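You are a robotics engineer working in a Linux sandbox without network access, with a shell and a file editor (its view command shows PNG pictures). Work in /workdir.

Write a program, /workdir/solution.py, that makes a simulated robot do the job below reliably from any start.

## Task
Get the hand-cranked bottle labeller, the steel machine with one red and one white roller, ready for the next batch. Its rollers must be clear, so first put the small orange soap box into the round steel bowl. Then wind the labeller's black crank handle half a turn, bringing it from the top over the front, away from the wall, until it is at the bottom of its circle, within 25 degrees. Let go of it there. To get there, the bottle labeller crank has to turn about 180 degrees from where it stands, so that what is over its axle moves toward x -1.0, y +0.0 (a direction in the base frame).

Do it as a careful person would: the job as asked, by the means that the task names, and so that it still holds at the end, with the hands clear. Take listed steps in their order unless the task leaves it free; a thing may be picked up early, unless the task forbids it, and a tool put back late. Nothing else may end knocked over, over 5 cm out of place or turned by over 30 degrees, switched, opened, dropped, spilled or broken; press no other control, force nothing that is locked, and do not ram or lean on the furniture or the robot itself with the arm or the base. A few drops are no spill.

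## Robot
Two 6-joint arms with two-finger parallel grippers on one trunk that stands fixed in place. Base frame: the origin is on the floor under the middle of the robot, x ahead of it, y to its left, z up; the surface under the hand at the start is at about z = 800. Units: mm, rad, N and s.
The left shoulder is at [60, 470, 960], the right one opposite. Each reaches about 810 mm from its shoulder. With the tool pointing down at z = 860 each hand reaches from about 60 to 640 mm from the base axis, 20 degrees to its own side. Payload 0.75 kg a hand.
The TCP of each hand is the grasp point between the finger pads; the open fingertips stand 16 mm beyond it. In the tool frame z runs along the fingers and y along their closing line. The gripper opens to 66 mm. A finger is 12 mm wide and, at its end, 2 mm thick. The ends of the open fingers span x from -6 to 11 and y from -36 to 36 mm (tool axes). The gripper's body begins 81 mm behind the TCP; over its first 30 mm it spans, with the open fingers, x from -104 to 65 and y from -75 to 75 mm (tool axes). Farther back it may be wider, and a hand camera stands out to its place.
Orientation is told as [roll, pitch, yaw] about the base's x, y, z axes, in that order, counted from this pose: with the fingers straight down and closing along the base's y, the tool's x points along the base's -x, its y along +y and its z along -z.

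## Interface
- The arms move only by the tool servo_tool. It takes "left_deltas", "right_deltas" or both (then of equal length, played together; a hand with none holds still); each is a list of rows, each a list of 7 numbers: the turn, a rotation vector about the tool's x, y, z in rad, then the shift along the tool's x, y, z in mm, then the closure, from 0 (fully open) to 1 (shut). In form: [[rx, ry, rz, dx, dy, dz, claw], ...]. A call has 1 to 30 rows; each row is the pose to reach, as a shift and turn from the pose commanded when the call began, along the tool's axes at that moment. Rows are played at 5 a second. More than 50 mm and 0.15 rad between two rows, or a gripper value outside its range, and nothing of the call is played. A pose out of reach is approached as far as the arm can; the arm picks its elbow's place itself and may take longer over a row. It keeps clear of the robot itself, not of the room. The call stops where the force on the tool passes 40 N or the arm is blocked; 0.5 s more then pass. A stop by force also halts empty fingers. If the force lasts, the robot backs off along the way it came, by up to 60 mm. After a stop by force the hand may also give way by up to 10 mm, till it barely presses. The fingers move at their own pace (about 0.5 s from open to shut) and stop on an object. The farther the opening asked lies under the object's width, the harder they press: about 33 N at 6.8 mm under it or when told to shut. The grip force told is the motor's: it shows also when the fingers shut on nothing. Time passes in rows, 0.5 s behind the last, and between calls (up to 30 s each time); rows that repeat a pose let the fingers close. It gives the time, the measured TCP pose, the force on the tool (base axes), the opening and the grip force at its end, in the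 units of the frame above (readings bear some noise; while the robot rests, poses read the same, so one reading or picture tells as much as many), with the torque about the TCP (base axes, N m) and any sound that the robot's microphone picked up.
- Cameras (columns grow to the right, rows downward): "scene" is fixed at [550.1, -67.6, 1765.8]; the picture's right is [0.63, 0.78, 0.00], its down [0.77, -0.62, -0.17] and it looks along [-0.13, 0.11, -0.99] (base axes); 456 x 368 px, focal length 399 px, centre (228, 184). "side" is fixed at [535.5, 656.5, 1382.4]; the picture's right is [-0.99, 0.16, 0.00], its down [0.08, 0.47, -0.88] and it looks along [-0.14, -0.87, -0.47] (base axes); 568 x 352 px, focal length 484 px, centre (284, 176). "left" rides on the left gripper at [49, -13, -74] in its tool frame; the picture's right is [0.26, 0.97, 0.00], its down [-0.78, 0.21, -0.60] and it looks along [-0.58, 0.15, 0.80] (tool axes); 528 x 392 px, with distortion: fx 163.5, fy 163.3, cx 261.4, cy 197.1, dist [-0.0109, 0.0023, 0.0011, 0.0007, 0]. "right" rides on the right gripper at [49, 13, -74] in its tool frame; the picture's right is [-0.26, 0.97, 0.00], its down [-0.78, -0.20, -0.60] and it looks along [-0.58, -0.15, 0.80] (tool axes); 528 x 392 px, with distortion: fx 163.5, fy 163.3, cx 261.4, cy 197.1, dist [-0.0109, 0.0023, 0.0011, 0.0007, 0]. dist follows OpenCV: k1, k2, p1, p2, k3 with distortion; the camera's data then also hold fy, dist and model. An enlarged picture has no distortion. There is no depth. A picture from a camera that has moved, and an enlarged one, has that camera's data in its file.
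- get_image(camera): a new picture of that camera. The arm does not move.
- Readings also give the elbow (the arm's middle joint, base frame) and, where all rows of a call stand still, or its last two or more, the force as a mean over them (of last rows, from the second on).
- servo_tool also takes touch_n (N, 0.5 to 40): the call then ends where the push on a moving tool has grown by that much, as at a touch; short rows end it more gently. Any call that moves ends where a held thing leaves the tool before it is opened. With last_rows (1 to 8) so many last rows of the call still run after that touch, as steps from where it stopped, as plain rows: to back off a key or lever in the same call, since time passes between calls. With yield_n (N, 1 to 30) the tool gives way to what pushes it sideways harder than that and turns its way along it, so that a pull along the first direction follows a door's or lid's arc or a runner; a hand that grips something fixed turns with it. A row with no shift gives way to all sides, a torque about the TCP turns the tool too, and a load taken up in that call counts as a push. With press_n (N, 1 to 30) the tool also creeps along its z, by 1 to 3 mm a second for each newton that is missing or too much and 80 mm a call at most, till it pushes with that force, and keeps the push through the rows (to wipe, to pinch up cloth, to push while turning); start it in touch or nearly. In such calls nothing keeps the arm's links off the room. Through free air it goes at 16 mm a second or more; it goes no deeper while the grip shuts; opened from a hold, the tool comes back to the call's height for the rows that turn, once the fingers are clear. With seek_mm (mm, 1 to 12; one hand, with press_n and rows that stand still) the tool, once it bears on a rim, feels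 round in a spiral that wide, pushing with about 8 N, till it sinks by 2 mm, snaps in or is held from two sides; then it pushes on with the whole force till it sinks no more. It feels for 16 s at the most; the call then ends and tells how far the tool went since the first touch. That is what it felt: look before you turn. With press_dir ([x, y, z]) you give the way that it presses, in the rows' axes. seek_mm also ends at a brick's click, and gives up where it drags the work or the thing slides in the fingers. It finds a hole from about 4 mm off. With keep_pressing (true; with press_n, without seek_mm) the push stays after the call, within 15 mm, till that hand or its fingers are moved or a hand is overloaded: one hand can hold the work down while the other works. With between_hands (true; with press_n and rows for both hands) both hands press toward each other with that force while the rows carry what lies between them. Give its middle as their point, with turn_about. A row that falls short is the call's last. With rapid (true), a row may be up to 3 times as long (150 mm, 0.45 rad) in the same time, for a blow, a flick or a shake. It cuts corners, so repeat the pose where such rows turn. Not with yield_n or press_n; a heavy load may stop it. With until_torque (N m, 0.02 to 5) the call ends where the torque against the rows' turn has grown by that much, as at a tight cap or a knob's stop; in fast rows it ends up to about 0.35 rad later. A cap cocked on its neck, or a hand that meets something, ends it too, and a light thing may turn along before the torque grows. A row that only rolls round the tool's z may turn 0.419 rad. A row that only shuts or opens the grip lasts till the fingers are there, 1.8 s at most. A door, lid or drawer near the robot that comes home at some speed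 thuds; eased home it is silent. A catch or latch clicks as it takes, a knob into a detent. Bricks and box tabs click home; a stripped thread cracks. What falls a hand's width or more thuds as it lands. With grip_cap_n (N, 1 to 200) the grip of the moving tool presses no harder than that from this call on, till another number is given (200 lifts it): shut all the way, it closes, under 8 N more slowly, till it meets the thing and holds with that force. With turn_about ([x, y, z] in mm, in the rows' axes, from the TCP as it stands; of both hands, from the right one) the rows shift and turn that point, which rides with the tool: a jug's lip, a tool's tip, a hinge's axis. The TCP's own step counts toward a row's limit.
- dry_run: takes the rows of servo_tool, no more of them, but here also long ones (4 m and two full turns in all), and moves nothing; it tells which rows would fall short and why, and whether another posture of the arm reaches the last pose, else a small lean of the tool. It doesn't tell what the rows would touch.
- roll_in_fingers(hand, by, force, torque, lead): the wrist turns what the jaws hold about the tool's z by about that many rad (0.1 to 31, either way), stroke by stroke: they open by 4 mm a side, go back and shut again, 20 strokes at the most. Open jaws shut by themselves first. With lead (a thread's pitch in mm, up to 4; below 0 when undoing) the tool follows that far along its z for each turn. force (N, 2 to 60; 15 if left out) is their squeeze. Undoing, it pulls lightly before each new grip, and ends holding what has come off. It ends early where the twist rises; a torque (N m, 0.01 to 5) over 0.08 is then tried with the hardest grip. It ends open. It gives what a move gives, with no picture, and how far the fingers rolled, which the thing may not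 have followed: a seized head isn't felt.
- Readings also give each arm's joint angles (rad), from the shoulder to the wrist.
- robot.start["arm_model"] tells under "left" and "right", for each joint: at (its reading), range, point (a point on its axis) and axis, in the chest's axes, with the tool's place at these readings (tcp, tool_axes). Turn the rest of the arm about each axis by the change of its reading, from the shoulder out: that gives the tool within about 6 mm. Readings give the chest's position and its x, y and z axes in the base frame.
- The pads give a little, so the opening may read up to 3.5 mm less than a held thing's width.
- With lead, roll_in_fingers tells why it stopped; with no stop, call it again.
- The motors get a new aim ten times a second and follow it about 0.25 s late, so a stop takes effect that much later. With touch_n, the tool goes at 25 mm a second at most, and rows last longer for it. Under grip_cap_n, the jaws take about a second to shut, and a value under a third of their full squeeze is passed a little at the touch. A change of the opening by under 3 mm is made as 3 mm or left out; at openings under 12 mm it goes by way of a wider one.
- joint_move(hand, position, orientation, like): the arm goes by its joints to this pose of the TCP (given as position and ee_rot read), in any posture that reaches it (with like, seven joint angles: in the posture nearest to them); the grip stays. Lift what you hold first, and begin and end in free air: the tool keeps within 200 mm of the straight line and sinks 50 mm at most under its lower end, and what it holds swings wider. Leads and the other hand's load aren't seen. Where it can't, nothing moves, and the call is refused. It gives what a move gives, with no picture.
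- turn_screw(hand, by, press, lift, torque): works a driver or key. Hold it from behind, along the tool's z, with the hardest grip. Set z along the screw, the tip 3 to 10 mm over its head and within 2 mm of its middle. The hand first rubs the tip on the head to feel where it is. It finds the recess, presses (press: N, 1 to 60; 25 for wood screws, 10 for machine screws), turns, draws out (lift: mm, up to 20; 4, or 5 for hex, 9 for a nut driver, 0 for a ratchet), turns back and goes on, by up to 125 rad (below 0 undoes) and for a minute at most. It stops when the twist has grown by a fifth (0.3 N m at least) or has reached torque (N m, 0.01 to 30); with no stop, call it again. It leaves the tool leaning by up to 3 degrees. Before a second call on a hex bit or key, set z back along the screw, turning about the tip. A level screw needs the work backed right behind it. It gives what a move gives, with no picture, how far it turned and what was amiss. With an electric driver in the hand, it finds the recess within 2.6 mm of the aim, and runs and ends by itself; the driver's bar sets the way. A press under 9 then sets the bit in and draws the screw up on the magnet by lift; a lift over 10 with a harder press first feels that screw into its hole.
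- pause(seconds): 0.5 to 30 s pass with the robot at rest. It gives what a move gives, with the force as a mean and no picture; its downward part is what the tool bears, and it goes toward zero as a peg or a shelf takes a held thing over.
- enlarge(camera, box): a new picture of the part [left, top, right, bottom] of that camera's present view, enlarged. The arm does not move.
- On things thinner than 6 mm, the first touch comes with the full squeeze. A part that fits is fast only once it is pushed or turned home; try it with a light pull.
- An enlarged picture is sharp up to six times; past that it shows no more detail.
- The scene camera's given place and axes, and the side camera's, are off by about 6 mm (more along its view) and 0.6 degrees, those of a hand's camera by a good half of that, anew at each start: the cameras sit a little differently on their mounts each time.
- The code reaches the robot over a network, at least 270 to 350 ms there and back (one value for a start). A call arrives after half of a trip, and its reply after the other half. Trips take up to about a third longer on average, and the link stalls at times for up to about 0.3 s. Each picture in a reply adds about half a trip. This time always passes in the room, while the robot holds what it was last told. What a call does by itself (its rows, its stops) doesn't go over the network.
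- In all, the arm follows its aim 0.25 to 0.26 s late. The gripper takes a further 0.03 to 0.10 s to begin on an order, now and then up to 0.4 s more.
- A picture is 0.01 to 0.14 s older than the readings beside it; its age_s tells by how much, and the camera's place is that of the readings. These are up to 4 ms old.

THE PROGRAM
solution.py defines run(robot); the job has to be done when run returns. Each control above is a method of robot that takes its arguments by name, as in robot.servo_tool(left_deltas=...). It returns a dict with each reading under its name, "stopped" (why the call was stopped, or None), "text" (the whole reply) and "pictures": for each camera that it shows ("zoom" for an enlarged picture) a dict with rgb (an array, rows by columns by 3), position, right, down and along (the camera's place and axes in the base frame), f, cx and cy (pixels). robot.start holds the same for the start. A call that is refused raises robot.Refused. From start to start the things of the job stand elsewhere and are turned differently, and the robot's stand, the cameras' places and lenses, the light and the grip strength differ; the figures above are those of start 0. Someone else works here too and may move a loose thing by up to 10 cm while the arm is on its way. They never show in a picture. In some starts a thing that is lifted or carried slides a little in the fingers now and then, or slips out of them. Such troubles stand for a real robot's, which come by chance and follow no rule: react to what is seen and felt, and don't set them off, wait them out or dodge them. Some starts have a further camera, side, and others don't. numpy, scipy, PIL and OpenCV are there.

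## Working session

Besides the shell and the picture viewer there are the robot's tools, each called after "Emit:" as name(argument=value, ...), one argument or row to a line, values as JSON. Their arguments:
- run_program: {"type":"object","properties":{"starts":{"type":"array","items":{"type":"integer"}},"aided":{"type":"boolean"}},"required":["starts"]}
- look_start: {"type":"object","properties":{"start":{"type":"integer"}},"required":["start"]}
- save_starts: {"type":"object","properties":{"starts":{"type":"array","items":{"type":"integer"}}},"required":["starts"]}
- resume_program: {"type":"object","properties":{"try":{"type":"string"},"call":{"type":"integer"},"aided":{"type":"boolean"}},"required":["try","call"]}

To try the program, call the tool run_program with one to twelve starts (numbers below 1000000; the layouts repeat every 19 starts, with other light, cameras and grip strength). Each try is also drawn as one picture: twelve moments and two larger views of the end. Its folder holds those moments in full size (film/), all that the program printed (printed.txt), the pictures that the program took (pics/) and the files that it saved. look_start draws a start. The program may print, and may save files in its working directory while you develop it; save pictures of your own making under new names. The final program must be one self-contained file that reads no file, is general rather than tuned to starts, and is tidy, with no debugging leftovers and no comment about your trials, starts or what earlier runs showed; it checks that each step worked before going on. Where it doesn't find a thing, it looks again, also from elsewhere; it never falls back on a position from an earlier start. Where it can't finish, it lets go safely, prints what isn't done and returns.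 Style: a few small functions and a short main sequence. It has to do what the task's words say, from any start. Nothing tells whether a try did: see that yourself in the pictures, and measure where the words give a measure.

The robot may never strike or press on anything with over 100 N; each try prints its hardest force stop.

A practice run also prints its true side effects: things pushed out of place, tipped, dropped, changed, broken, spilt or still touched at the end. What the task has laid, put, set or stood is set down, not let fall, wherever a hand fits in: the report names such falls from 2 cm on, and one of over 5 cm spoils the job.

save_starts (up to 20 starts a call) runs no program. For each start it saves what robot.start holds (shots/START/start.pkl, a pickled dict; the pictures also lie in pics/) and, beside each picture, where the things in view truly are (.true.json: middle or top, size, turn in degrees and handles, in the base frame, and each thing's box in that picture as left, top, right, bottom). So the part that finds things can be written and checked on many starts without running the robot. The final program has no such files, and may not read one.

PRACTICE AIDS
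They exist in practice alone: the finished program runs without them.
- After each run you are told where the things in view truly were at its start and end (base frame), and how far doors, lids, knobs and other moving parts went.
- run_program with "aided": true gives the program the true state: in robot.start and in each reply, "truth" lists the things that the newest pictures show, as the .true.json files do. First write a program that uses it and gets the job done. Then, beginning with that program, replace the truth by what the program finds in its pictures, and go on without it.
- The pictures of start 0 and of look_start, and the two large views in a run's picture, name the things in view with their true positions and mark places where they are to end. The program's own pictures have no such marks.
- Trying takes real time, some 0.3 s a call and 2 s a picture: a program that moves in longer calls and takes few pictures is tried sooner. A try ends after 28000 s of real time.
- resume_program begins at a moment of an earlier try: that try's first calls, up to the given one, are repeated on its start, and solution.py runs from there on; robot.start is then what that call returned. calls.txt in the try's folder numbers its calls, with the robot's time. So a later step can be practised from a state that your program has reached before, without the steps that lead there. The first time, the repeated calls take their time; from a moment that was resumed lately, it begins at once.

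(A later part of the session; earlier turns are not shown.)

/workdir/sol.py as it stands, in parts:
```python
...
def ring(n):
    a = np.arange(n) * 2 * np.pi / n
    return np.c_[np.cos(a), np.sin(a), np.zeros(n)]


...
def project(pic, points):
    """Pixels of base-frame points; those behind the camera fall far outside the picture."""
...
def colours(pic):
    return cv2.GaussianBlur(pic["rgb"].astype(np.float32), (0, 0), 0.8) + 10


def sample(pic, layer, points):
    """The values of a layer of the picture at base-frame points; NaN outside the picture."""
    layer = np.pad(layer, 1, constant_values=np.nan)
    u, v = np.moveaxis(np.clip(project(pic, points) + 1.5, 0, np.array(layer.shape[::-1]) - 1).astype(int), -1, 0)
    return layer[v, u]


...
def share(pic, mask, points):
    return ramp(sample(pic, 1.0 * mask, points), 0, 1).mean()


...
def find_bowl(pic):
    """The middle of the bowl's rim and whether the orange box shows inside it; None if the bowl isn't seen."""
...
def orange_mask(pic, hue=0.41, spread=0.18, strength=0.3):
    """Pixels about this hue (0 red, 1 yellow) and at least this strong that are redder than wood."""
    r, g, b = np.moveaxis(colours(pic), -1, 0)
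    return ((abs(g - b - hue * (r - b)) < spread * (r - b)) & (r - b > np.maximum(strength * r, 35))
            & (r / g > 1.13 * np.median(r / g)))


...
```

Emit:
run_program(
  starts=[700001,700002,700003,700004,700005,700006,700007,700008,700009,700010],
)

```text
start 700001: the program ran to its end; ended at 125 s after 60 calls; force stops 0; side effects: none; picture: runs/027_start700001/film.png
truly, at the start (base frame, mm): picked soap box middle [678.0, -80.0, 917.0], turned 180.0 degrees; steel wash bowl middle [510.0, 10.0, 838.0], turned -56.0 degrees; bottle labeller crank middle [698.0, -51.0, 886.0], turned to 0.0 degrees (shut 0.0, open 360.0); unstamped soap bar middle [360.0, -178.0, 812.0], turned -90.0 degrees; unstamped soap bar middle [360.0, -263.0, 812.0], turned -90.0 degrees; unstamped soap bar middle [360.0, -348.0, 812.0], turned -90.0 degrees; bottle labeller idle roller middle [658.0, -80.0, 875.0], turned to 9.6 degrees (shut 0.0, open 360.0)
truly, at the end (base frame, mm): picked soap box middle [508.0, 24.0, 839.0], turned -131.0 degrees; steel wash bowl middle [509.0, 10.0, 838.0], turned -55.0 degrees; bottle labeller crank middle [697.0, -51.0, 864.0], turned to 176.5 degrees (shut 0.0, open 360.0); unstamped soap bar middle [360.0, -348.0, 812.0], turned -90.0 degrees; unstamped soap bar middle [360.0, -263.0, 812.0], turned -90.0 degrees; unstamped soap bar middle [360.0, -178.0, 812.0], turned -90.0 degrees; coaster blank middle [360.0, -488.0, 803.0], turned -90.0 degrees; coaster blank middle [360.0, -598.0, 803.0], turned -90.0 degrees; soap stamping press handle middle [731.0, -300.0, 973.0], turned to -0.0 degrees (shut 0.0, open 40.0)
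truly, parts that move: bottle labeller crank turns from 0 (shut) to 360 (open) degrees: 0 at the start, -0.1 to 176.5 on the way, 176.5 at the end; bottle labeller idle roller turns from 0 (shut) to 360 (open) degrees: 9.6 at the start, 9.6 to 17 on the way, 17 at the end; soap stamping press handle turns from 0 (shut) to 40 (open) degrees: -0 at the start, -0 to -0 on the way, -0 at the end; coaster heat press handle turns from 0 (shut) to 40 (open) degrees: -0 at the start, -0 to -0 on the way, -0 at the end; room light switch rocker turns from -7 (shut) to 7 (open) degrees: 7 at the start, 7 to 7 on the way, 7 at the end
Done: the soap box is in the bowl and the crank handle is at the bottom.

start 700002: the program ran to its end; ended at 336 s after 157 calls; force stops 0; side effects: none; picture: runs/027_start700002/film.png
truly, at the start (base frame, mm): picked soap box middle [678.0, -80.0, 917.0], turned 180.0 degrees; steel wash bowl middle [426.0, -50.0, 838.0], turned 9.0 degrees; bottle labeller crank middle [698.0, -51.0, 886.0], turned to 0.0 degrees (shut 0.0, open 360.0); unstamped soap bar middle [360.0, -255.0, 812.0], turned -90.0 degrees; unstamped soap bar middle [360.0, -340.0, 812.0], turned -90.0 degrees; unstamped soap bar middle [360.0, -425.0, 812.0], turned -90.0 degrees; bottle labeller idle roller middle [658.0, -80.0, 875.0], turned to 9.6 degrees (shut 0.0, open 360.0)
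truly, at the end (base frame, mm): picked soap box middle [421.0, -63.0, 839.0], turned -132.0 degrees; steel wash bowl middle [426.0, -50.0, 838.0], turned 9.0 degrees; bottle labeller crank middle [698.0, -51.0, 886.0], turned to -0.0 degrees (shut 0.0, open 360.0); unstamped soap bar middle [360.0, -340.0, 812.0], turned -90.0 degrees; unstamped soap bar middle [360.0, -255.0, 812.0], turned -90.0 degrees; unstamped soap bar middle [360.0, -425.0, 812.0], turned -90.0 degrees; coaster blank middle [360.0, -565.0, 803.0], turned -90.0 degrees; soap stamping press handle middle [731.0, -300.0, 973.0], turned to -0.0 degrees (shut 0.0, open 40.0)
truly, parts that move: bottle labeller crank turns from 0 (shut) to 360 (open) degrees: 0 at the start, 0 to 0 on the way, -0 at the end; bottle labeller idle roller turns from 0 (shut) to 360 (open) degrees: 9.6 at the start, 9.6 to 16.2 on the way, 16.2 at the end; soap stamping press handle turns from 0 (shut) to 40 (open) degrees: -0 at the start, -0 to -0 on the way, -0 at the end; coaster heat press handle turns from 0 (shut) to 40 (open) degrees: -0 at the start, -0 to -0 on the way, -0 at the end
Not done: put the soap box into the bowl; wind the crank to the bottom. Reason: the soap box could not be brought into the bowl.

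start 700003: the program ran to its end; ended at 139 s after 71 calls; force stops 0; side effects: none; picture: runs/027_start700003/film.png
truly, at the start (base frame, mm): picked soap box middle [628.0, -30.0, 917.0], turned 180.0 degrees; steel wash bowl middle [419.0, 26.0, 838.0], turned -179.0 degrees; bottle labeller crank middle [648.0, -1.0, 886.0], turned to 0.0 degrees (shut 0.0, open 360.0); unstamped soap bar middle [256.0, -160.0, 812.0], turned -90.0 degrees; unstamped soap bar middle [256.0, -245.0, 812.0], turned -90.0 degrees; unstamped soap bar middle [256.0, -330.0, 812.0], turned -90.0 degrees; bottle labeller idle roller middle [608.0, -30.0, 875.0], turned to 9.6 degrees (shut 0.0, open 360.0); soap stamping press handle middle [681.0, -250.0, 973.0], turned to -0.0 degrees (shut 0.0, open 40.0); coaster blank middle [256.0, -470.0, 803.0], turned -90.0 degrees
truly, at the end (base frame, mm): picked soap box middle [426.0, 33.0, 839.0], turned -128.0 degrees; steel wash bowl middle [419.0, 26.0, 838.0], turned -179.0 degrees; bottle labeller crank middle [650.0, -1.0, 865.0], turned to 192.2 degrees (shut 0.0, open 360.0); unstamped soap bar middle [256.0, -330.0, 812.0], turned -90.0 degrees; unstamped soap bar middle [256.0, -245.0, 812.0], turned -90.0 degrees; coaster blank middle [256.0, -470.0, 803.0], turned -90.0 degrees; unstamped soap bar middle [256.0, -160.0, 812.0], turned -90.0 degrees; coaster blank middle [256.0, -580.0, 803.0], turned -90.0 degrees; soap stamping press handle middle [681.0, -250.0, 973.0], turned to -0.0 degrees (shut 0.0, open 40.0); coaster heat press handle middle [692.0, -460.0, 959.0], turned to -0.0 degrees (shut 0.0, open 40.0)
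truly, parts that move: bottle labeller crank turns from 0 (shut) to 360 (open) degrees: 0 at the start, 0 to 192.2 on the way, 192.2 at the end; bottle labeller idle roller turns from 0 (shut) to 360 (open) degrees: 9.6 at the start, 9.6 to 17 on the way, 17 at the end; soap stamping press handle turns from 0 (shut) to 40 (open) degrees: -0 at the start, -0 to -0 on the way, -0 at the end; coaster heat press handle turns from 0 (shut) to 40 (open) degrees: -0 at the start, -0 to -0 on the way, -0 at the end; room light switch rocker turns from -7 (shut) to 7 (open) degrees: 7 at the start, 7 to 7 on the way, 7 at the end
Done: the soap box is in the bowl and the crank handle is at the bottom.

start 700004: the program ran to its end; ended at 119 s after 58 calls; force stops 0; side effects: none; picture: runs/027_start700004/film.png
truly, at the start (base frame, mm): picked soap box middle [678.0, -80.0, 917.0], turned 180.0 degrees; steel wash bowl middle [466.0, -44.0, 838.0], turned 81.0 degrees; bottle labeller crank middle [698.0, -51.0, 886.0], turned to 0.0 degrees (shut 0.0, open 360.0); unstamped soap bar middle [360.0, -257.0, 812.0], turned -90.0 degrees; unstamped soap bar middle [360.0, -342.0, 812.0], turned -90.0 degrees; unstamped soap bar middle [360.0, -427.0, 812.0], turned -90.0 degrees; bottle labeller idle roller middle [658.0, -80.0, 875.0], turned to 9.6 degrees (shut 0.0, open 360.0)
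truly, at the end (base frame, mm): picked soap box middle [475.0, -52.0, 839.0], turned -139.0 degrees; steel wash bowl middle [466.0, -44.0, 838.0], turned 81.0 degrees; bottle labeller crank middle [697.0, -51.0, 864.0], turned to 176.4 degrees (shut 0.0, open 360.0); unstamped soap bar middle [360.0, -342.0, 812.0], turned -90.0 degrees; unstamped soap bar middle [360.0, -257.0, 812.0], turned -90.0 degrees; unstamped soap bar middle [360.0, -427.0, 812.0], turned -90.0 degrees; coaster blank middle [360.0, -567.0, 803.0], turned -90.0 degrees
truly, parts that move: bottle labeller crank turns from 0 (shut) to 360 (open) degrees: 0 at the start, 0 to 176.4 on the way, 176.4 at the end; bottle labeller idle roller turns from 0 (shut) to 360 (open) degrees: 9.6 at the start, 9.6 to 12.6 on the way, 12.6 at the end; soap stamping press handle turns from 0 (shut) to 40 (open) degrees: -0 at the start, -0 to -0 on the way, -0 at the end; coaster heat press handle turns from 0 (shut) to 40 (open) degrees: -0 at the start, -0 to -0 on the way, -0 at the end; room light switch rocker turns from -7 (shut) to 7 (open) degrees: 7 at the start, 7 to 7 on the way, 7 at the end
Done: the soap box is in the bowl and the crank handle is at the bottom.

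start 700005: the program ran to its end; ended at 123 s after 60 calls; force stops 0; side effects: none; picture: runs/027_start700005/film.png
truly, at the start (base frame, mm): picked soap box middle [678.0, -80.0, 917.0], turned 180.0 degrees; steel wash bowl middle [406.0, -26.0, 838.0], turned 172.0 degrees; bottle labeller crank middle [698.0, -51.0, 886.0], turned to 0.0 degrees (shut 0.0, open 360.0); unstamped soap bar middle [303.0, -210.0, 812.0], turned -90.0 degrees; unstamped soap bar middle [303.0, -295.0, 812.0], turned -90.0 degrees; unstamped soap bar middle [303.0, -380.0, 812.0], turned -90.0 degrees; bottle labeller idle roller middle [658.0, -80.0, 875.0], turned to 9.6 degrees (shut 0.0, open 360.0)
truly, at the end (base frame, mm): picked soap box middle [417.0, -28.0, 839.0], turned -133.0 degrees; steel wash bowl middle [406.0, -26.0, 838.0], turned 172.0 degrees; bottle labeller crank middle [698.0, -51.0, 864.0], turned to 181.7 degrees (shut 0.0, open 360.0); unstamped soap bar middle [303.0, -295.0, 812.0], turned -90.0 degrees; unstamped soap bar middle [303.0, -380.0, 812.0], turned -90.0 degrees; unstamped soap bar middle [303.0, -210.0, 812.0], turned -90.0 degrees; coaster blank middle [303.0, -520.0, 803.0], turned -90.0 degrees; coaster blank middle [303.0, -630.0, 803.0], turned -90.0 degrees
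truly, parts that move: bottle labeller crank turns from 0 (shut) to 360 (open) degrees: 0 at the start, 0 to 181.7 on the way, 181.7 at the end; bottle labeller idle roller turns from 0 (shut) to 360 (open) degrees: 9.6 at the start, 9.6 to 12 on the way, 12 at the end; soap stamping press handle turns from 0 (shut) to 40 (open) degrees: -0 at the start, -0 to -0 on the way, -0 at the end; coaster heat press handle turns from 0 (shut) to 40 (open) degrees: -0 at the start, -0 to -0 on the way, -0 at the end; room light switch rocker turns from -7 (shut) to 7 (open) degrees: 7 at the start, 7 to 7 on the way, 7 at the end
Done: the soap box is in the bowl and the crank handle is at the bottom.

start 700006: the program ran to its end; ended at 138 s after 69 calls; force stops 0; side effects: none; picture: runs/027_start700006/film.png
truly, at the start (base frame, mm): picked soap box middle [678.0, -80.0, 917.0], turned 180.0 degrees; steel wash bowl middle [405.0, 17.0, 838.0], turned 176.0 degrees; bottle labeller crank middle [698.0, -51.0, 886.0], turned to 0.0 degrees (shut 0.0, open 360.0); unstamped soap bar middle [426.0, -210.0, 812.0], turned -90.0 degrees; unstamped soap bar middle [426.0, -295.0, 812.0], turned -90.0 degrees; unstamped soap bar middle [426.0, -380.0, 812.0], turned -90.0 degrees; bottle labeller idle roller middle [658.0, -80.0, 875.0], turned to 9.6 degrees (shut 0.0, open 360.0)
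truly, at the end (base frame, mm): picked soap box middle [414.0, 10.0, 839.0], turned -124.0 degrees; steel wash bowl middle [405.0, 17.0, 838.0], turned 176.0 degrees; bottle labeller crank middle [699.0, -51.0, 864.0], turned to 183.6 degrees (shut 0.0, open 360.0); unstamped soap bar middle [426.0, -295.0, 812.0], turned -90.0 degrees; unstamped soap bar middle [426.0, -380.0, 812.0], turned -90.0 degrees; unstamped soap bar middle [426.0, -210.0, 812.0], turned -90.0 degrees; coaster blank middle [426.0, -520.0, 803.0], turned -90.0 degrees; coaster blank middle [426.0, -630.0, 803.0], turned -90.0 degrees
truly, parts that move: bottle labeller crank turns from 0 (shut) to 360 (open) degrees: 0 at the start, 0 to 183.6 on the way, 183.6 at the end; bottle labeller idle roller turns from 0 (shut) to 360 (open) degrees: 9.6 at the start, 9.5 to 10.4 on the way, 10.4 at the end; soap stamping press handle turns from 0 (shut) to 40 (open) degrees: -0 at the start, -0 to -0 on the way, -0 at the end; coaster heat press handle turns from 0 (shut) to 40 (open) degrees: -0 at the start, -0 to -0 on the way, -0 at the end; room light switch rocker turns from -7 (shut) to 7 (open) degrees: 7 at the start, 7 to 7 on the way, 7 at the end
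Done: the soap box is in the bowl and the crank handle is at the bottom.

start 700007: the program ran to its end; ended at 116 s after 58 calls; force stops 0; side effects: none; picture: runs/027_start700007/film.png
truly, at the start (base frame, mm): picked soap box middle [678.0, -80.0, 917.0], turned 180.0 degrees; steel wash bowl middle [464.0, 19.0, 838.0], turned 168.0 degrees; bottle labeller crank middle [698.0, -51.0, 886.0], turned to 0.0 degrees (shut 0.0, open 360.0); unstamped soap bar middle [453.0, -210.0, 812.0], turned -90.0 degrees; unstamped soap bar middle [453.0, -295.0, 812.0], turned -90.0 degrees; unstamped soap bar middle [453.0, -380.0, 812.0], turned -90.0 degrees
truly, at the end (base frame, mm): picked soap box middle [463.0, 24.0, 839.0], turned -133.0 degrees; steel wash bowl middle [464.0, 19.0, 838.0], turned 168.0 degrees; bottle labeller crank middle [698.0, -51.0, 864.0], turned to 182.0 degrees (shut 0.0, open 360.0); unstamped soap bar middle [453.0, -295.0, 812.0], turned -90.0 degrees; unstamped soap bar middle [453.0, -380.0, 812.0], turned -90.0 degrees; unstamped soap bar middle [453.0, -210.0, 812.0], turned -90.0 degrees; coaster blank middle [453.0, -520.0, 803.0], turned -90.0 degrees; coaster blank middle [453.0, -630.0, 803.0], turned -90.0 degrees; soap stamping press handle middle [731.0, -300.0, 973.0], turned to -0.0 degrees (shut 0.0, open 40.0)
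truly, parts that move: bottle labeller crank turns from 0 (shut) to 360 (open) degrees: 0 at the start, 0 to 182 on the way, 182 at the end; soap stamping press handle turns from 0 (shut) to 40 (open) degrees: -0 at the start, -0 to -0 on the way, -0 at the end; bottle labeller idle roller turns from 0 (shut) to 360 (open) degrees: 9.6 at the start, 9.6 to 10.1 on the way, 10.1 at the end; coaster heat press handle turns from 0 (shut) to 40 (open) degrees: -0 at the start, -0 to -0 on the way, -0 at the end; room light switch rocker turns from -7 (shut) to 7 (open) degrees: 7 at the start, 7 to 7 on the way, 7 at the end
Done: the soap box is in the bowl and the crank handle is at the bottom.

start 700008: the program ran to its end; ended at 127 s after 63 calls; force stops 0; side effects: none; picture: runs/027_start700008/film.png
truly, at the start (base frame, mm): picked soap box middle [678.0, -80.0, 917.0], turned 180.0 degrees; steel wash bowl middle [458.0, -51.0, 838.0], turned -100.0 degrees; bottle labeller crank middle [698.0, -51.0, 886.0], turned to 0.0 degrees (shut 0.0, open 360.0); unstamped soap bar middle [360.0, -276.0, 812.0], turned -90.0 degrees; unstamped soap bar middle [360.0, -361.0, 812.0], turned -90.0 degrees
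truly, at the end (base frame, mm): picked soap box middle [451.0, -57.0, 839.0], turned -132.0 degrees; steel wash bowl middle [458.0, -51.0, 838.0], turned -100.0 degrees; bottle labeller crank middle [698.0, -51.0, 864.0], turned to 182.6 degrees (shut 0.0, open 360.0); unstamped soap bar middle [360.0, -361.0, 812.0], turned -90.0 degrees; unstamped soap bar middle [360.0, -276.0, 812.0], turned -90.0 degrees; unstamped soap bar middle [360.0, -446.0, 812.0], turned -90.0 degrees; coaster blank middle [360.0, -586.0, 803.0], turned -90.0 degrees; soap stamping press handle middle [731.0, -300.0, 973.0], turned to -0.0 degrees (shut 0.0, open 40.0)
truly, parts that move: bottle labeller crank turns from 0 (shut) to 360 (open) degrees: 0 at the start, 0 to 182.6 on the way, 182.6 at the end; soap stamping press handle turns from 0 (shut) to 40 (open) degrees: -0 at the start, -0 to -0 on the way, -0 at the end; bottle labeller idle roller turns from 0 (shut) to 360 (open) degrees: 9.6 at the start, 8.7 to 11.5 on the way, 11.5 at the end; coaster heat press handle turns from 0 (shut) to 40 (open) degrees: -0 at the start, -0 to -0 on the way, -0 at the end; room light switch rocker turns from -7 (shut) to 7 (open) degrees: 7 at the start, 7 to 7 on the way, 7 at the end
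Done: the soap box is in the bowl and the crank handle is at the bottom.

start 700009: the program ran to its end; ended at 130 s after 64 calls; force stops 0; side effects: none; picture: runs/027_start700009/film.png
truly, at the start (base frame, mm): picked soap box middle [628.0, 70.0, 917.0], turned 180.0 degrees; steel wash bowl middle [460.0, -43.0, 838.0], turned 173.0 degrees; bottle labeller crank middle [648.0, 99.0, 886.0], turned to 0.0 degrees (shut 0.0, open 360.0); unstamped soap bar middle [310.0, -132.0, 812.0], turned -90.0 degrees; unstamped soap bar middle [310.0, -217.0, 812.0], turned -90.0 degrees; unstamped soap bar middle [310.0, -302.0, 812.0], turned -90.0 degrees; bottle labeller idle roller middle [608.0, 70.0, 875.0], turned to 9.6 degrees (shut 0.0, open 360.0); soap stamping press handle middle [681.0, -150.0, 973.0], turned to -0.0 degrees (shut 0.0, open 40.0)
truly, at the end (base frame, mm): picked soap box middle [444.0, -42.0, 839.0], turned 126.0 degrees; steel wash bowl middle [460.0, -43.0, 838.0], turned 173.0 degrees; bottle labeller crank middle [648.0, 99.0, 864.0], turned to 182.1 degrees (shut 0.0, open 360.0); unstamped soap bar middle [310.0, -302.0, 812.0], turned -90.0 degrees; unstamped soap bar middle [310.0, -217.0, 812.0], turned -90.0 degrees; coaster blank middle [310.0, -442.0, 803.0], turned -90.0 degrees; unstamped soap bar middle [310.0, -132.0, 812.0], turned -90.0 degrees; coaster blank middle [310.0, -552.0, 803.0], turned -90.0 degrees; coaster heat press handle middle [692.0, -360.0, 959.0], turned to -0.0 degrees (shut 0.0, open 40.0); soap stamping press handle middle [681.0, -150.0, 973.0], turned to -0.0 degrees (shut 0.0, open 40.0); plain gift card case middle [310.0, -670.0, 811.0], turned -90.0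 degrees; coaster heat press power switch middle [626.0, -475.0, 828.0], turned to -7.0 degrees (shut -7.0, open 7.0)
truly, parts that move: bottle labeller crank turns from 0 (shut) to 360 (open) degrees: 0 at the start, 0 to 182.1 on the way, 182.1 at the end; bottle labeller idle roller turns from 0 (shut) to 360 (open) degrees: 9.6 at the start, 9.6 to 11.9 on the way, 11.9 at the end; soap stamping press handle turns from 0 (shut) to 40 (open) degrees: -0 at the start, -0 to -0 on the way, -0 at the end; coaster heat press handle turns from 0 (shut) to 40 (open) degrees: -0 at the start, -0 to -0 on the way, -0 at the end; coaster heat press power switch turns from -7 (shut) to 7 (open) degrees: -7 at the start, -7 to -7 on the way, -7 at the end
Done: the soap box is in the bowl and the crank handle is at the bottom.

start 700010: the program ran to its end; ended at 122 s after 64 calls; force stops 0; side effects: none; picture: runs/027_start700010/film.png
truly, at the start (base frame, mm): picked soap box middle [628.0, -30.0, 917.0], turned 180.0 degrees; steel wash bowl middle [414.0, -34.0, 838.0], turned 30.0 degrees; bottle labeller crank middle [648.0, -1.0, 886.0], turned to 0.0 degrees (shut 0.0, open 360.0); unstamped soap bar middle [310.0, -207.0, 812.0], turned -90.0 degrees; unstamped soap bar middle [310.0, -292.0, 812.0], turned -90.0 degrees; bottle labeller idle roller middle [608.0, -30.0, 875.0], turned to 9.6 degrees (shut 0.0, open 360.0); unstamped soap bar middle [310.0, -377.0, 812.0], turned -90.0 degrees; soap stamping press handle middle [681.0, -250.0, 973.0], turned to -0.0 degrees (shut 0.0, open 40.0)
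truly, at the end (base frame, mm): picked soap box middle [417.0, -33.0, 839.0], turned -131.0 degrees; steel wash bowl middle [414.0, -34.0, 838.0], turned 30.0 degrees; bottle labeller crank middle [650.0, -1.0, 865.0], turned to 191.6 degrees (shut 0.0, open 360.0); unstamped soap bar middle [310.0, -292.0, 812.0], turned -90.0 degrees; unstamped soap bar middle [310.0, -377.0, 812.0], turned -90.0 degrees; unstamped soap bar middle [310.0, -207.0, 812.0], turned -90.0 degrees; coaster blank middle [310.0, -517.0, 803.0], turned -90.0 degrees; soap stamping press handle middle [681.0, -250.0, 973.0], turned to -0.0 degrees (shut 0.0, open 40.0); coaster blank middle [310.0, -627.0, 803.0], turned -90.0 degrees; coaster heat press handle middle [692.0, -460.0, 959.0], turned to -0.0 degrees (shut 0.0, open 40.0)
truly, parts that move: bottle labeller crank turns from 0 (shut) to 360 (open) degrees: 0 at the start, 0 to 191.6 on the way, 191.6 at the end; bottle labeller idle roller turns from 0 (shut) to 360 (open) degrees: 9.6 at the start, 9.6 to 10.9 on the way, 10.9 at the end; soap stamping press handle turns from 0 (shut) to 40 (open) degrees: -0 at the start, -0 to -0 on the way, -0 at the end; coaster heat press handle turns from 0 (shut) to 40 (open) degrees: -0 at the start, -0 to -0 on the way, -0 at the end; room light switch rocker turns from -7 (shut) to 7 (open) degrees: 7 at the start, 7 to 7 on the way, 7 at the end
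Done: the soap box is in the bowl and the crank handle is at the bottom.
```

View /workdir/runs/027_start700002/film.png

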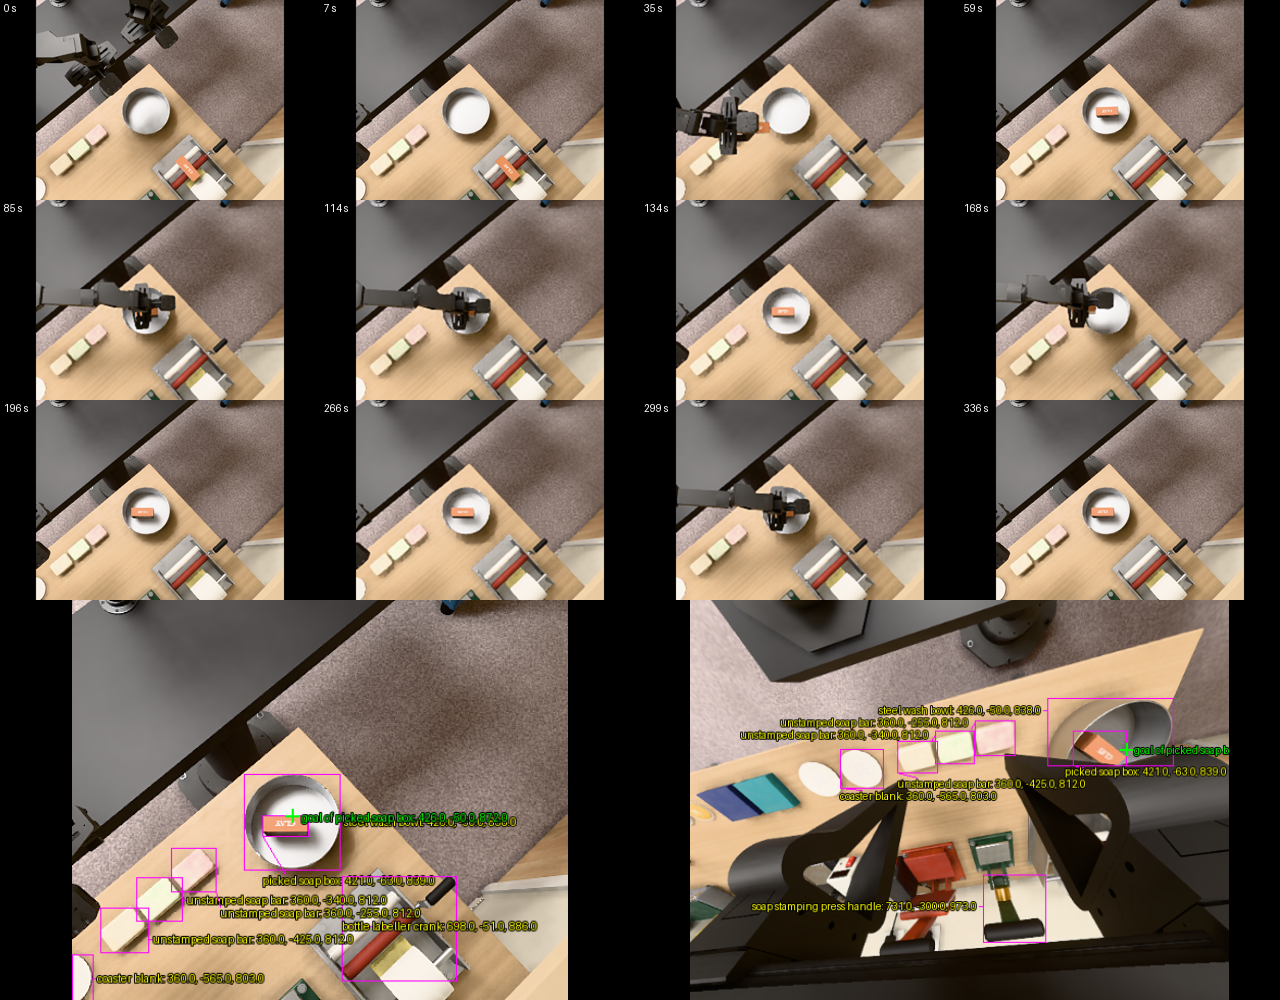

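```bash
cd /workdir; ls runs/027_start700002/pics | grep png | tr '\n' ' '; cut -c1-110 runs/027_start700002/calls.txt | head -70; cat mont.py
```

```text
000_left.png 000_right.png 000_scene.png 000_side.png 004_scene.png 005_scene.png 006_scene.png 009_right.png 011_right.png 023_right.png 025_right.png 037_scene.png 038_scene.png 040_left.png 044_right.png 049_right.png 051_right.png 064_right.png 067_right.png 078_scene.png 079_scene.png 081_left.png 085_right.png 089_right.png 092_right.png 104_right.png 106_right.png 117_scene.png 118_scene.png 120_left.png 124_right.png 127_right.png 130_right.png 141_right.png 143_right.png 154_scene.png 155_scene.png 157_left.png 160_right.png 164_right.png 166_right.png 177_right.png 180_right.png 190_scene.png 1 2.7 s servo_tool
2 5.5 s servo_tool
3 5.8 s get_image
4 6.5 s get_image
5 7.2 s get_image
6 12.5 s servo_tool
7 12.8 s get_image
8 15.8 s servo_tool
9 16.2 s get_image
10 19.1 s servo_tool
11 20.8 s servo_tool
12 23.1 s servo_tool
13 24.1 s servo_tool
14 26.3 s servo_tool
15 28.9 s servo_tool
16 31.0 s servo_tool
17 34.7 s servo_tool
18 35.0 s get_image
19 38.1 s servo_tool
20 38.4 s get_image
21 41.8 s servo_tool
22 43.1 s servo_tool
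23 46.9 s servo_tool
24 48.1 s servo_tool
25 50.2 s servo_tool
26 53.6 s servo_tool
27 54.8 s servo_tool
28 58.1 s servo_tool
29 58.4 s get_image
30 59.2 s get_image
31 63.4 s servo_tool
32 63.7 s get_image
33 66.7 s servo_tool
34 70.3 s servo_tool
35 70.6 s get_image
36 73.7 s servo_tool
37 79.2 s servo_tool
38 79.5 s get_image
39 82.2 s servo_tool
40 82.5 s get_image
41 85.2 s servo_tool
42 86.8 s servo_tool
43 88.2 s servo_tool
44 90.5 s servo_tool
45 91.7 s servo_tool
46 93.2 s servo_tool
47 97.2 s servo_tool
48 99.5 s servo_tool
49 102.0 s servo_tool
50 102.3 s get_image
51 105.2 s servo_tool
52 105.6 s get_image
53 109.0 s servo_tool
54 110.2 s servo_tool
55 114.2 s servo_tool
56 115.3 s servo_tool
57 117.1 s servo_tool
58 120.5 s servo_tool
59 122.2 s servo_tool
60 125.6 s servo_tool
61 126.0 s get_image
62 126.8 s get_image
63 130.9 s servo_tool
64 131.3 s get_image
65 134.5 s servo_tool
66 138.8 s servo_tool
67 139.1 s get_image
68 142.1 s servo_tool
69 147.8 s servo_tool
70 148.1 s get_image
import pickle,cv2,numpy as np
for cam,sz in (('scene',(456,368)),('side',(568,352))):
    ims=[]
    for i in range(19):
        s=pickle.load(open(f'shots/{i}/start.pkl','rb'))
        im=s['pictures'][cam]['rgb'][:,:,::-1].copy()
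        cv2.putText(im,str(i),(5,25),0,0.9,(0,255,0),2)
        ims.append(im)
    ims.append(ims[0]*0)
    n=4 if cam=='scene' else 3
    while len(ims)%n: ims.append(ims[0]*0)
    rows=[np.hstack(ims[r:r+n]) for r in range(0,len(ims),n)]
    cv2.imwrite(f'v/{cam}_a.png',np.vstack(rows[:3]))
    cv2.imwrite(f'v/{cam}_b.png',np.vstack(rows[3:]))
```

```bash
cd /workdir; cat runs/027_start700002/pics/037_scene.json; cat > t40.py <<'E'
import json,cv2,numpy as np,sol
from sol import *
def load(f):
    d=json.load(open(f[:-4]+'.json'));p={k:(np.array(v) if isinstance(v,list) else v) for k,v in d.items()}
    p['rgb']=cv2.imread(f)[:,:,::-1].copy();return p
if __name__=='__main__':
    ims=[]
    for n in ('006','037','078','190'):
        pic=load(f'runs/027_start700002/pics/{n}_scene.png')
        bowl,ins=find_bowl(pic)
        opening = bowl + np.concatenate([radius * ring(radius) for radius in range(5, 75, 5)])
        print(n,bowl,ins,share(pic,orange_mask(pic),opening))
        r,g,b=np.moveaxis(colours(pic),-1,0)
        c=np.array([678,-80,947.]) if n=='006' else np.array([421,-63,869.])
        u,v=project(pic,c).astype(int)
        print('median r/g',np.median(r/g))
        for du in range(-12,13,4):
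            R,G,B=r[v+4,u+du],g[v+4,u+du],b[v+4,u+du]
            print('  ',int(R),int(G),int(B),'hue %.2f str %.2f rg %.2f'%((G-B)/(R-B),(R-B)/R,R/G/np.median(r/g)))
        m=orange_mask(pic)
        a=pic['rgb'][v-60:v+60,u-60:u+60,::-1];mm=np.dstack([m[v-60:v+60,u-60:u+60]*255]*3).astype(np.uint8)
        ims.append(cv2.resize(np.vstack([a,mm]),None,fx=3,fy=3,interpolation=0))
    cv2.imwrite('v/a.png',np.hstack(ims))
E
python t40.py
```

```text
{"position": [573.7, -111.7, 1754.5], "right": [0.665, 0.7468, 0.0], "down": [0.7312, -0.6511, -0.2035], "along": [-0.152, 0.1353, -0.9791], "f": 435.7, "cx": 228.0, "cy": 184.0, "age_s": 0.027}006 [427.5 -57.  875. ] False 0.0
median r/g 1.0451566
   242 215 181 hue 0.55 str 0.25 rg 1.08
   263 214 144 hue 0.58 str 0.45 rg 1.18
   258 211 149 hue 0.57 str 0.42 rg 1.17
   250 218 171 hue 0.60 str 0.31 rg 1.10
   258 242 208 hue 0.69 str 0.19 rg 1.02
   263 209 140 hue 0.56 str 0.46 rg 1.20
   238 181 123 hue 0.51 str 0.48 rg 1.26
037 [427.5 -57.  875. ] False 0.024761904761904763
median r/g 1.0454819
   255 236 198 hue 0.67 str 0.22 rg 1.03
   264 238 181 hue 0.68 str 0.32 rg 1.06
   263 234 179 hue 0.66 str 0.32 rg 1.07
   263 258 236 hue 0.83 str 0.10 rg 0.97
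   258 253 232 hue 0.80 str 0.10 rg 0.98
   255 230 184 hue 0.65 str 0.28 rg 1.06
   260 251 217 hue 0.80 str 0.17 rg 0.99
078 [426. -57. 875.] False 0.024761904761904763
median r/g 1.0455956
   264 237 181 hue 0.67 str 0.32 rg 1.07
   261 252 221 hue 0.78 str 0.15 rg 0.99
   263 261 244 hue 0.90 str 0.07 rg 0.96
   252 236 199 hue 0.71 str 0.21 rg 1.02
   260 254 231 hue 0.82 str 0.11 rg 0.98
   263 258 232 hue 0.84 str 0.12 rg 0.97
   263 233 177 hue 0.65 str 0.33 rg 1.08
190 [426. -57. 875.] False 0.01904761904761905
median r/g 1.0456415
   264 236 180 hue 0.67 str 0.32 rg 1.07
   262 256 231 hue 0.80 str 0.12 rg 0.98
   260 256 238 hue 0.85 str 0.08 rg 0.97
   252 236 202 hue 0.67 str 0.20 rg 1.02
   261 255 232 hue 0.79 str 0.11 rg 0.98
   264 262 238 hue 0.93 str 0.10 rg 0.96
   263 233 176 hue 0.66 str 0.33 rg 1.08
```

View /workdir/v/a.png

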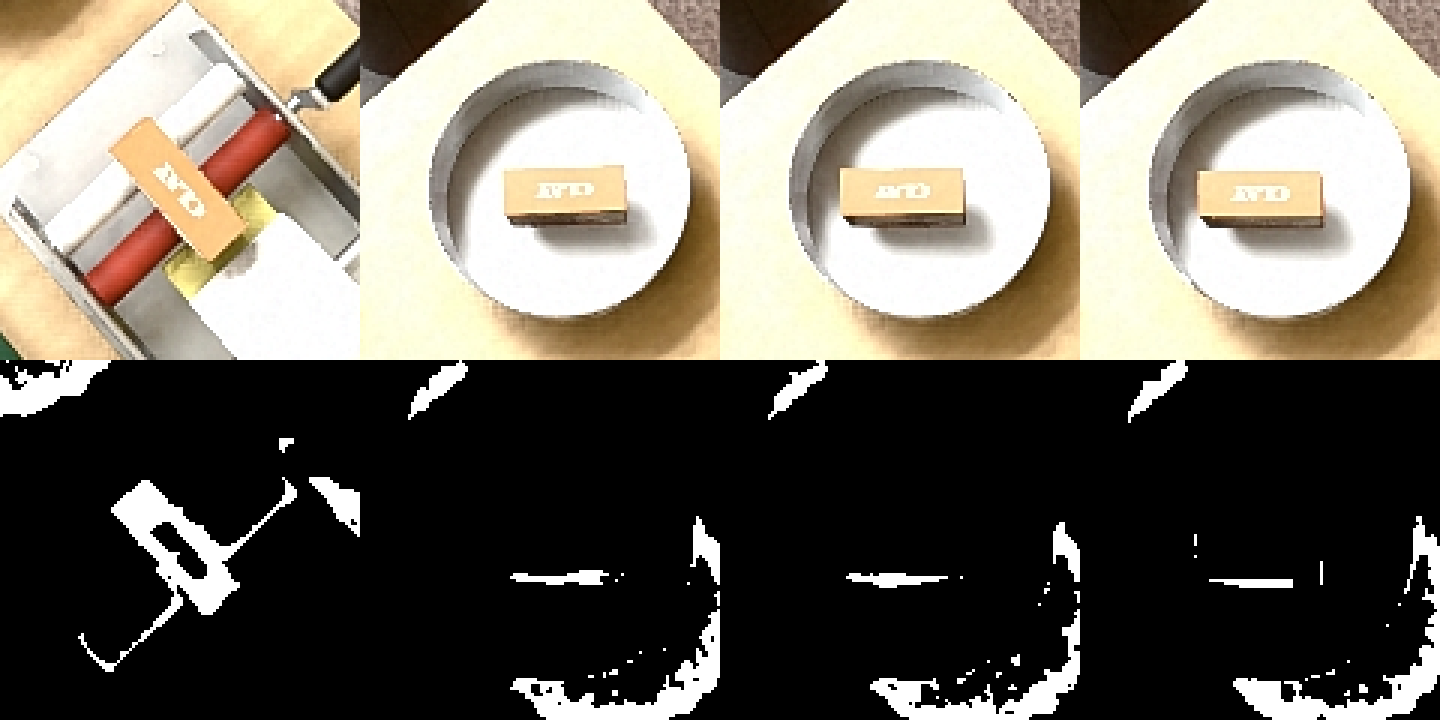

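```bash
cd /workdir; ls runs | wc -l; ls shots | wc -l; cat > t41.py <<'E'
import glob,pickle,os
from multiprocessing import Pool
from t40 import *
def warm_share(pic,bowl,t):
    r,_,b=np.moveaxis(np.log(colours(pic)),-1,0)
    opening = bowl + np.concatenate([radius * ring(radius) for radius in range(5, 75, 5)])
    w=sample(pic,r-b,opening)
    return np.mean(w-np.nanmedian(w)>t)
def one(f):
    pic=load(f)
    res=find_bowl(pic)
    if res is None: return f,None
    bowl,ins=res
    opening = bowl + np.concatenate([radius * ring(radius) for radius in range(5, 75, 5)])
    return f,(bowl,share(pic,orange_mask(pic),opening),[warm_share(pic,bowl,t) for t in (0.15,0.2,0.25,0.3,0.4)])
if __name__=='__main__':
    fs=[f for f in sorted(glob.glob('runs/*/pics/*_scene.png')) if not os.path.basename(f).startswith('000')]
    print(len(fs))
    with Pool(8) as p: out=p.map(one,fs)
    pickle.dump(out,open('inb.pkl','wb'))
E
nproc; OMP_NUM_THREADS=1 timeout 570 python t41.py
```

```text
123
99
2
598
```

```bash
cd /workdir; cat > t42.py <<'E'
import pickle,numpy as np
np.set_printoptions(precision=3,suppress=True,linewidth=170)
out=pickle.load(open('inb.pkl','rb'))
print('none',[f for f,r in out if r is None])
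ok=[(f,r) for f,r in out if r is not None]
lo=[(f,r) for f,r in ok if r[1]<0.012];hi=[(f,r) for f,r in ok if r[1]>=0.012]
print(len(lo),len(hi))
print('orange low: largest warm shares')
for f,r in sorted(lo,key=lambda x:-x[1][2][2])[:12]: print(f,round(r[1],3),np.array(r[2]))
print('orange high: smallest warm shares')
for f,r in sorted(hi,key=lambda x:x[1][2][2])[:16]: print(f,round(r[1],3),np.array(r[2]))
print('orange high: smallest orange')
for f,r in sorted(hi,key=lambda x:x[1][1])[:20]: print(f,round(r[1],3),np.array(r[2]))
E
python t42.py
```

```text
none ['runs/006_start11/pics/025_scene.png', 'runs/007_start12/pics/007_scene.png', 'runs/007_start12/pics/019_scene.png', 'runs/007_start15/pics/022_scene.png', 'runs/007_start17/pics/021_scene.png', 'runs/008_start9/pics/035_scene.png', 'runs/008_start9/pics/038_scene.png']
454 137
orange low: largest warm shares
runs/007_start2/pics/007_scene.png 0.0 [0.368 0.349 0.31  0.253 0.181]
runs/007_start9/pics/007_scene.png 0.0 [0.354 0.314 0.29  0.255 0.171]
runs/006_start1/pics/007_scene.png 0.0 [0.297 0.284 0.278 0.267 0.21 ]
runs/006_start13/pics/007_scene.png 0.0 [0.377 0.335 0.269 0.23  0.179]
runs/007_start4/pics/007_scene.png 0.0 [0.341 0.299 0.263 0.183 0.069]
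runs/006_start3/pics/007_scene.png 0.0 [0.28  0.265 0.25  0.223 0.143]
runs/007_start18/pics/007_scene.png 0.011 [0.32  0.278 0.246 0.173 0.137]
runs/006_start11/pics/007_scene.png 0.006 [0.331 0.282 0.225 0.137 0.09 ]
runs/007_start15/pics/007_scene.png 0.0 [0.326 0.263 0.21  0.168 0.101]
runs/007_start6/pics/007_scene.png 0.0 [0.32  0.255 0.208 0.17  0.09 ]
runs/008_start3/pics/037_scene.png 0.0 [0.257 0.221 0.189 0.139 0.063]
runs/008_start3/pics/038_scene.png 0.0 [0.257 0.227 0.189 0.137 0.067]
orange high: smallest warm shares
runs/019_start18/pics/069_scene.png 0.038 [0.227 0.19  0.139 0.116 0.053]
runs/007_start17/pics/032_scene.png 0.13 [0.189 0.164 0.15  0.139 0.114]
runs/014_start17/pics/091_scene.png 0.12 [0.189 0.171 0.16  0.145 0.105]
runs/009_start17/pics/037_scene.png 0.12 [0.196 0.183 0.166 0.15  0.116]
runs/009_start17/pics/038_scene.png 0.122 [0.2   0.187 0.168 0.154 0.118]
runs/016_start55555/pics/042_scene.png 0.147 [0.278 0.215 0.168 0.156 0.149]
runs/015_start101/pics/039_scene.png 0.145 [0.272 0.211 0.171 0.162 0.137]
runs/015_start2001/pics/039_scene.png 0.139 [0.263 0.2   0.171 0.16  0.139]
runs/018_start16/pics/068_scene.png 0.149 [0.265 0.211 0.173 0.158 0.149]
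runs/027_start700001/pics/039_scene.png 0.137 [0.284 0.202 0.173 0.156 0.131]
runs/010_start202/pics/038_scene.png 0.141 [0.263 0.206 0.175 0.164 0.141]
runs/010_start202/pics/039_scene.png 0.141 [0.263 0.208 0.175 0.164 0.143]
runs/010_start909/pics/037_scene.png 0.162 [0.234 0.19  0.175 0.171 0.152]
runs/010_start909/pics/038_scene.png 0.164 [0.236 0.189 0.175 0.173 0.152]
runs/010_start1010/pics/038_scene.png 0.15 [0.301 0.232 0.177 0.16  0.141]
runs/010_start707/pics/039_scene.png 0.149 [0.213 0.187 0.177 0.168 0.149]
orange high: smallest orange
runs/007_start16/pics/024_scene.png 0.017 [0.251 0.211 0.179 0.162 0.135]
runs/027_start700002/pics/190_scene.png 0.019 [0.295 0.234 0.179 0.116 0.006]
runs/027_start700002/pics/079_scene.png 0.023 [0.295 0.238 0.185 0.122 0.015]
runs/027_start700002/pics/117_scene.png 0.023 [0.303 0.251 0.181 0.13  0.01 ]
runs/027_start700002/pics/155_scene.png 0.023 [0.31  0.251 0.187 0.131 0.011]
runs/027_start700002/pics/037_scene.png 0.025 [0.286 0.234 0.179 0.13  0.021]
runs/027_start700002/pics/038_scene.png 0.025 [0.297 0.25  0.181 0.137 0.027]
runs/027_start700002/pics/078_scene.png 0.025 [0.295 0.238 0.183 0.118 0.021]
runs/027_start700002/pics/118_scene.png 0.025 [0.301 0.257 0.194 0.131 0.01 ]
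runs/027_start700002/pics/154_scene.png 0.025 [0.301 0.238 0.183 0.135 0.006]
runs/019_start18/pics/069_scene.png 0.038 [0.227 0.19  0.139 0.116 0.053]
runs/014_start3/pics/065_scene.png 0.072 [0.316 0.278 0.232 0.185 0.124]
runs/006_start5/pics/024_scene.png 0.082 [0.267 0.251 0.24  0.208 0.166]
runs/007_start8/pics/022_scene.png 0.084 [0.25  0.234 0.211 0.183 0.147]
runs/019_start3/pics/069_scene.png 0.088 [0.326 0.288 0.248 0.208 0.135]
runs/015_start123456/pics/039_scene.png 0.091 [0.305 0.286 0.255 0.213 0.145]
runs/006_start1/pics/025_scene.png 0.095 [0.301 0.293 0.288 0.28  0.24 ]
runs/007_start6/pics/021_scene.png 0.105 [0.255 0.225 0.211 0.206 0.168]
runs/027_start700005/pics/038_scene.png 0.112 [0.265 0.234 0.185 0.147 0.118]
runs/015_start9008/pics/038_scene.png 0.116 [0.312 0.269 0.23  0.192 0.13 ]
```

```bash
cd /workdir; cat > t43.py <<'E'
import pickle
from t40 import *
np.set_printoptions(precision=3,suppress=True,linewidth=170)
out=pickle.load(open('inb.pkl','rb'))
ok=[(f,r) for f,r in out if r is not None and int(f[5:8])>=10]
lo=[(f,r) for f,r in ok if r[1]<0.012]
S=sorted(lo,key=lambda x:-x[1][2][2])
ims=[];seen=set()
for f,r in S:
    k=f.split('/')[1].split('_')[1]
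    if k in seen: continue
    seen.add(k)
    print(f,round(r[1],3),np.array(r[2]))
    pic=load(f);u,v=project(pic,r[0]).astype(int)
    a=np.pad(pic['rgb'][:,:,::-1],((60,60),(60,60),(0,0)))[v:v+120,u:u+120]
    ims.append(cv2.resize(a,None,fx=2,fy=2,interpolation=0))
    if len(ims)==15:break
cv2.imwrite('v/a.png',np.vstack([np.hstack(ims[i:i+5]) for i in (0,5,10)]))
E
python t43.py
```

```text
runs/014_start3/pics/031_scene.png 0.0 [0.246 0.217 0.181 0.137 0.061]
runs/012_start1/pics/027_scene.png 0.0 [0.189 0.181 0.173 0.158 0.088]
runs/011_start13/pics/001_scene.png 0.0 [0.19  0.17  0.149 0.12  0.038]
runs/019_start7/pics/001_scene.png 0.0 [0.179 0.158 0.143 0.122 0.065]
runs/018_start2/pics/001_scene.png 0.0 [0.23  0.185 0.141 0.099 0.03 ]
runs/027_start700010/pics/004_scene.png 0.0 [0.196 0.164 0.141 0.12  0.074]
runs/015_start8007/pics/001_scene.png 0.0 [0.173 0.145 0.139 0.124 0.095]
runs/025_start538/pics/004_scene.png 0.0 [0.19  0.171 0.139 0.09  0.015]
runs/018_start9/pics/001_scene.png 0.0 [0.185 0.154 0.137 0.114 0.05 ]
runs/015_start123456/pics/005_scene.png 0.0 [0.168 0.145 0.131 0.12  0.067]
runs/025_start29/pics/004_scene.png 0.0 [0.187 0.158 0.131 0.076 0.017]
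runs/015_start9008/pics/005_scene.png 0.0 [0.192 0.15  0.13  0.103 0.025]
runs/016_start22222/pics/005_scene.png 0.0 [0.202 0.171 0.122 0.088 0.025]
runs/019_start15/pics/001_scene.png 0.0 [0.147 0.131 0.11  0.084 0.03 ]
runs/019_start4/pics/001_scene.png 0.0 [0.156 0.137 0.109 0.063 0.002]
```

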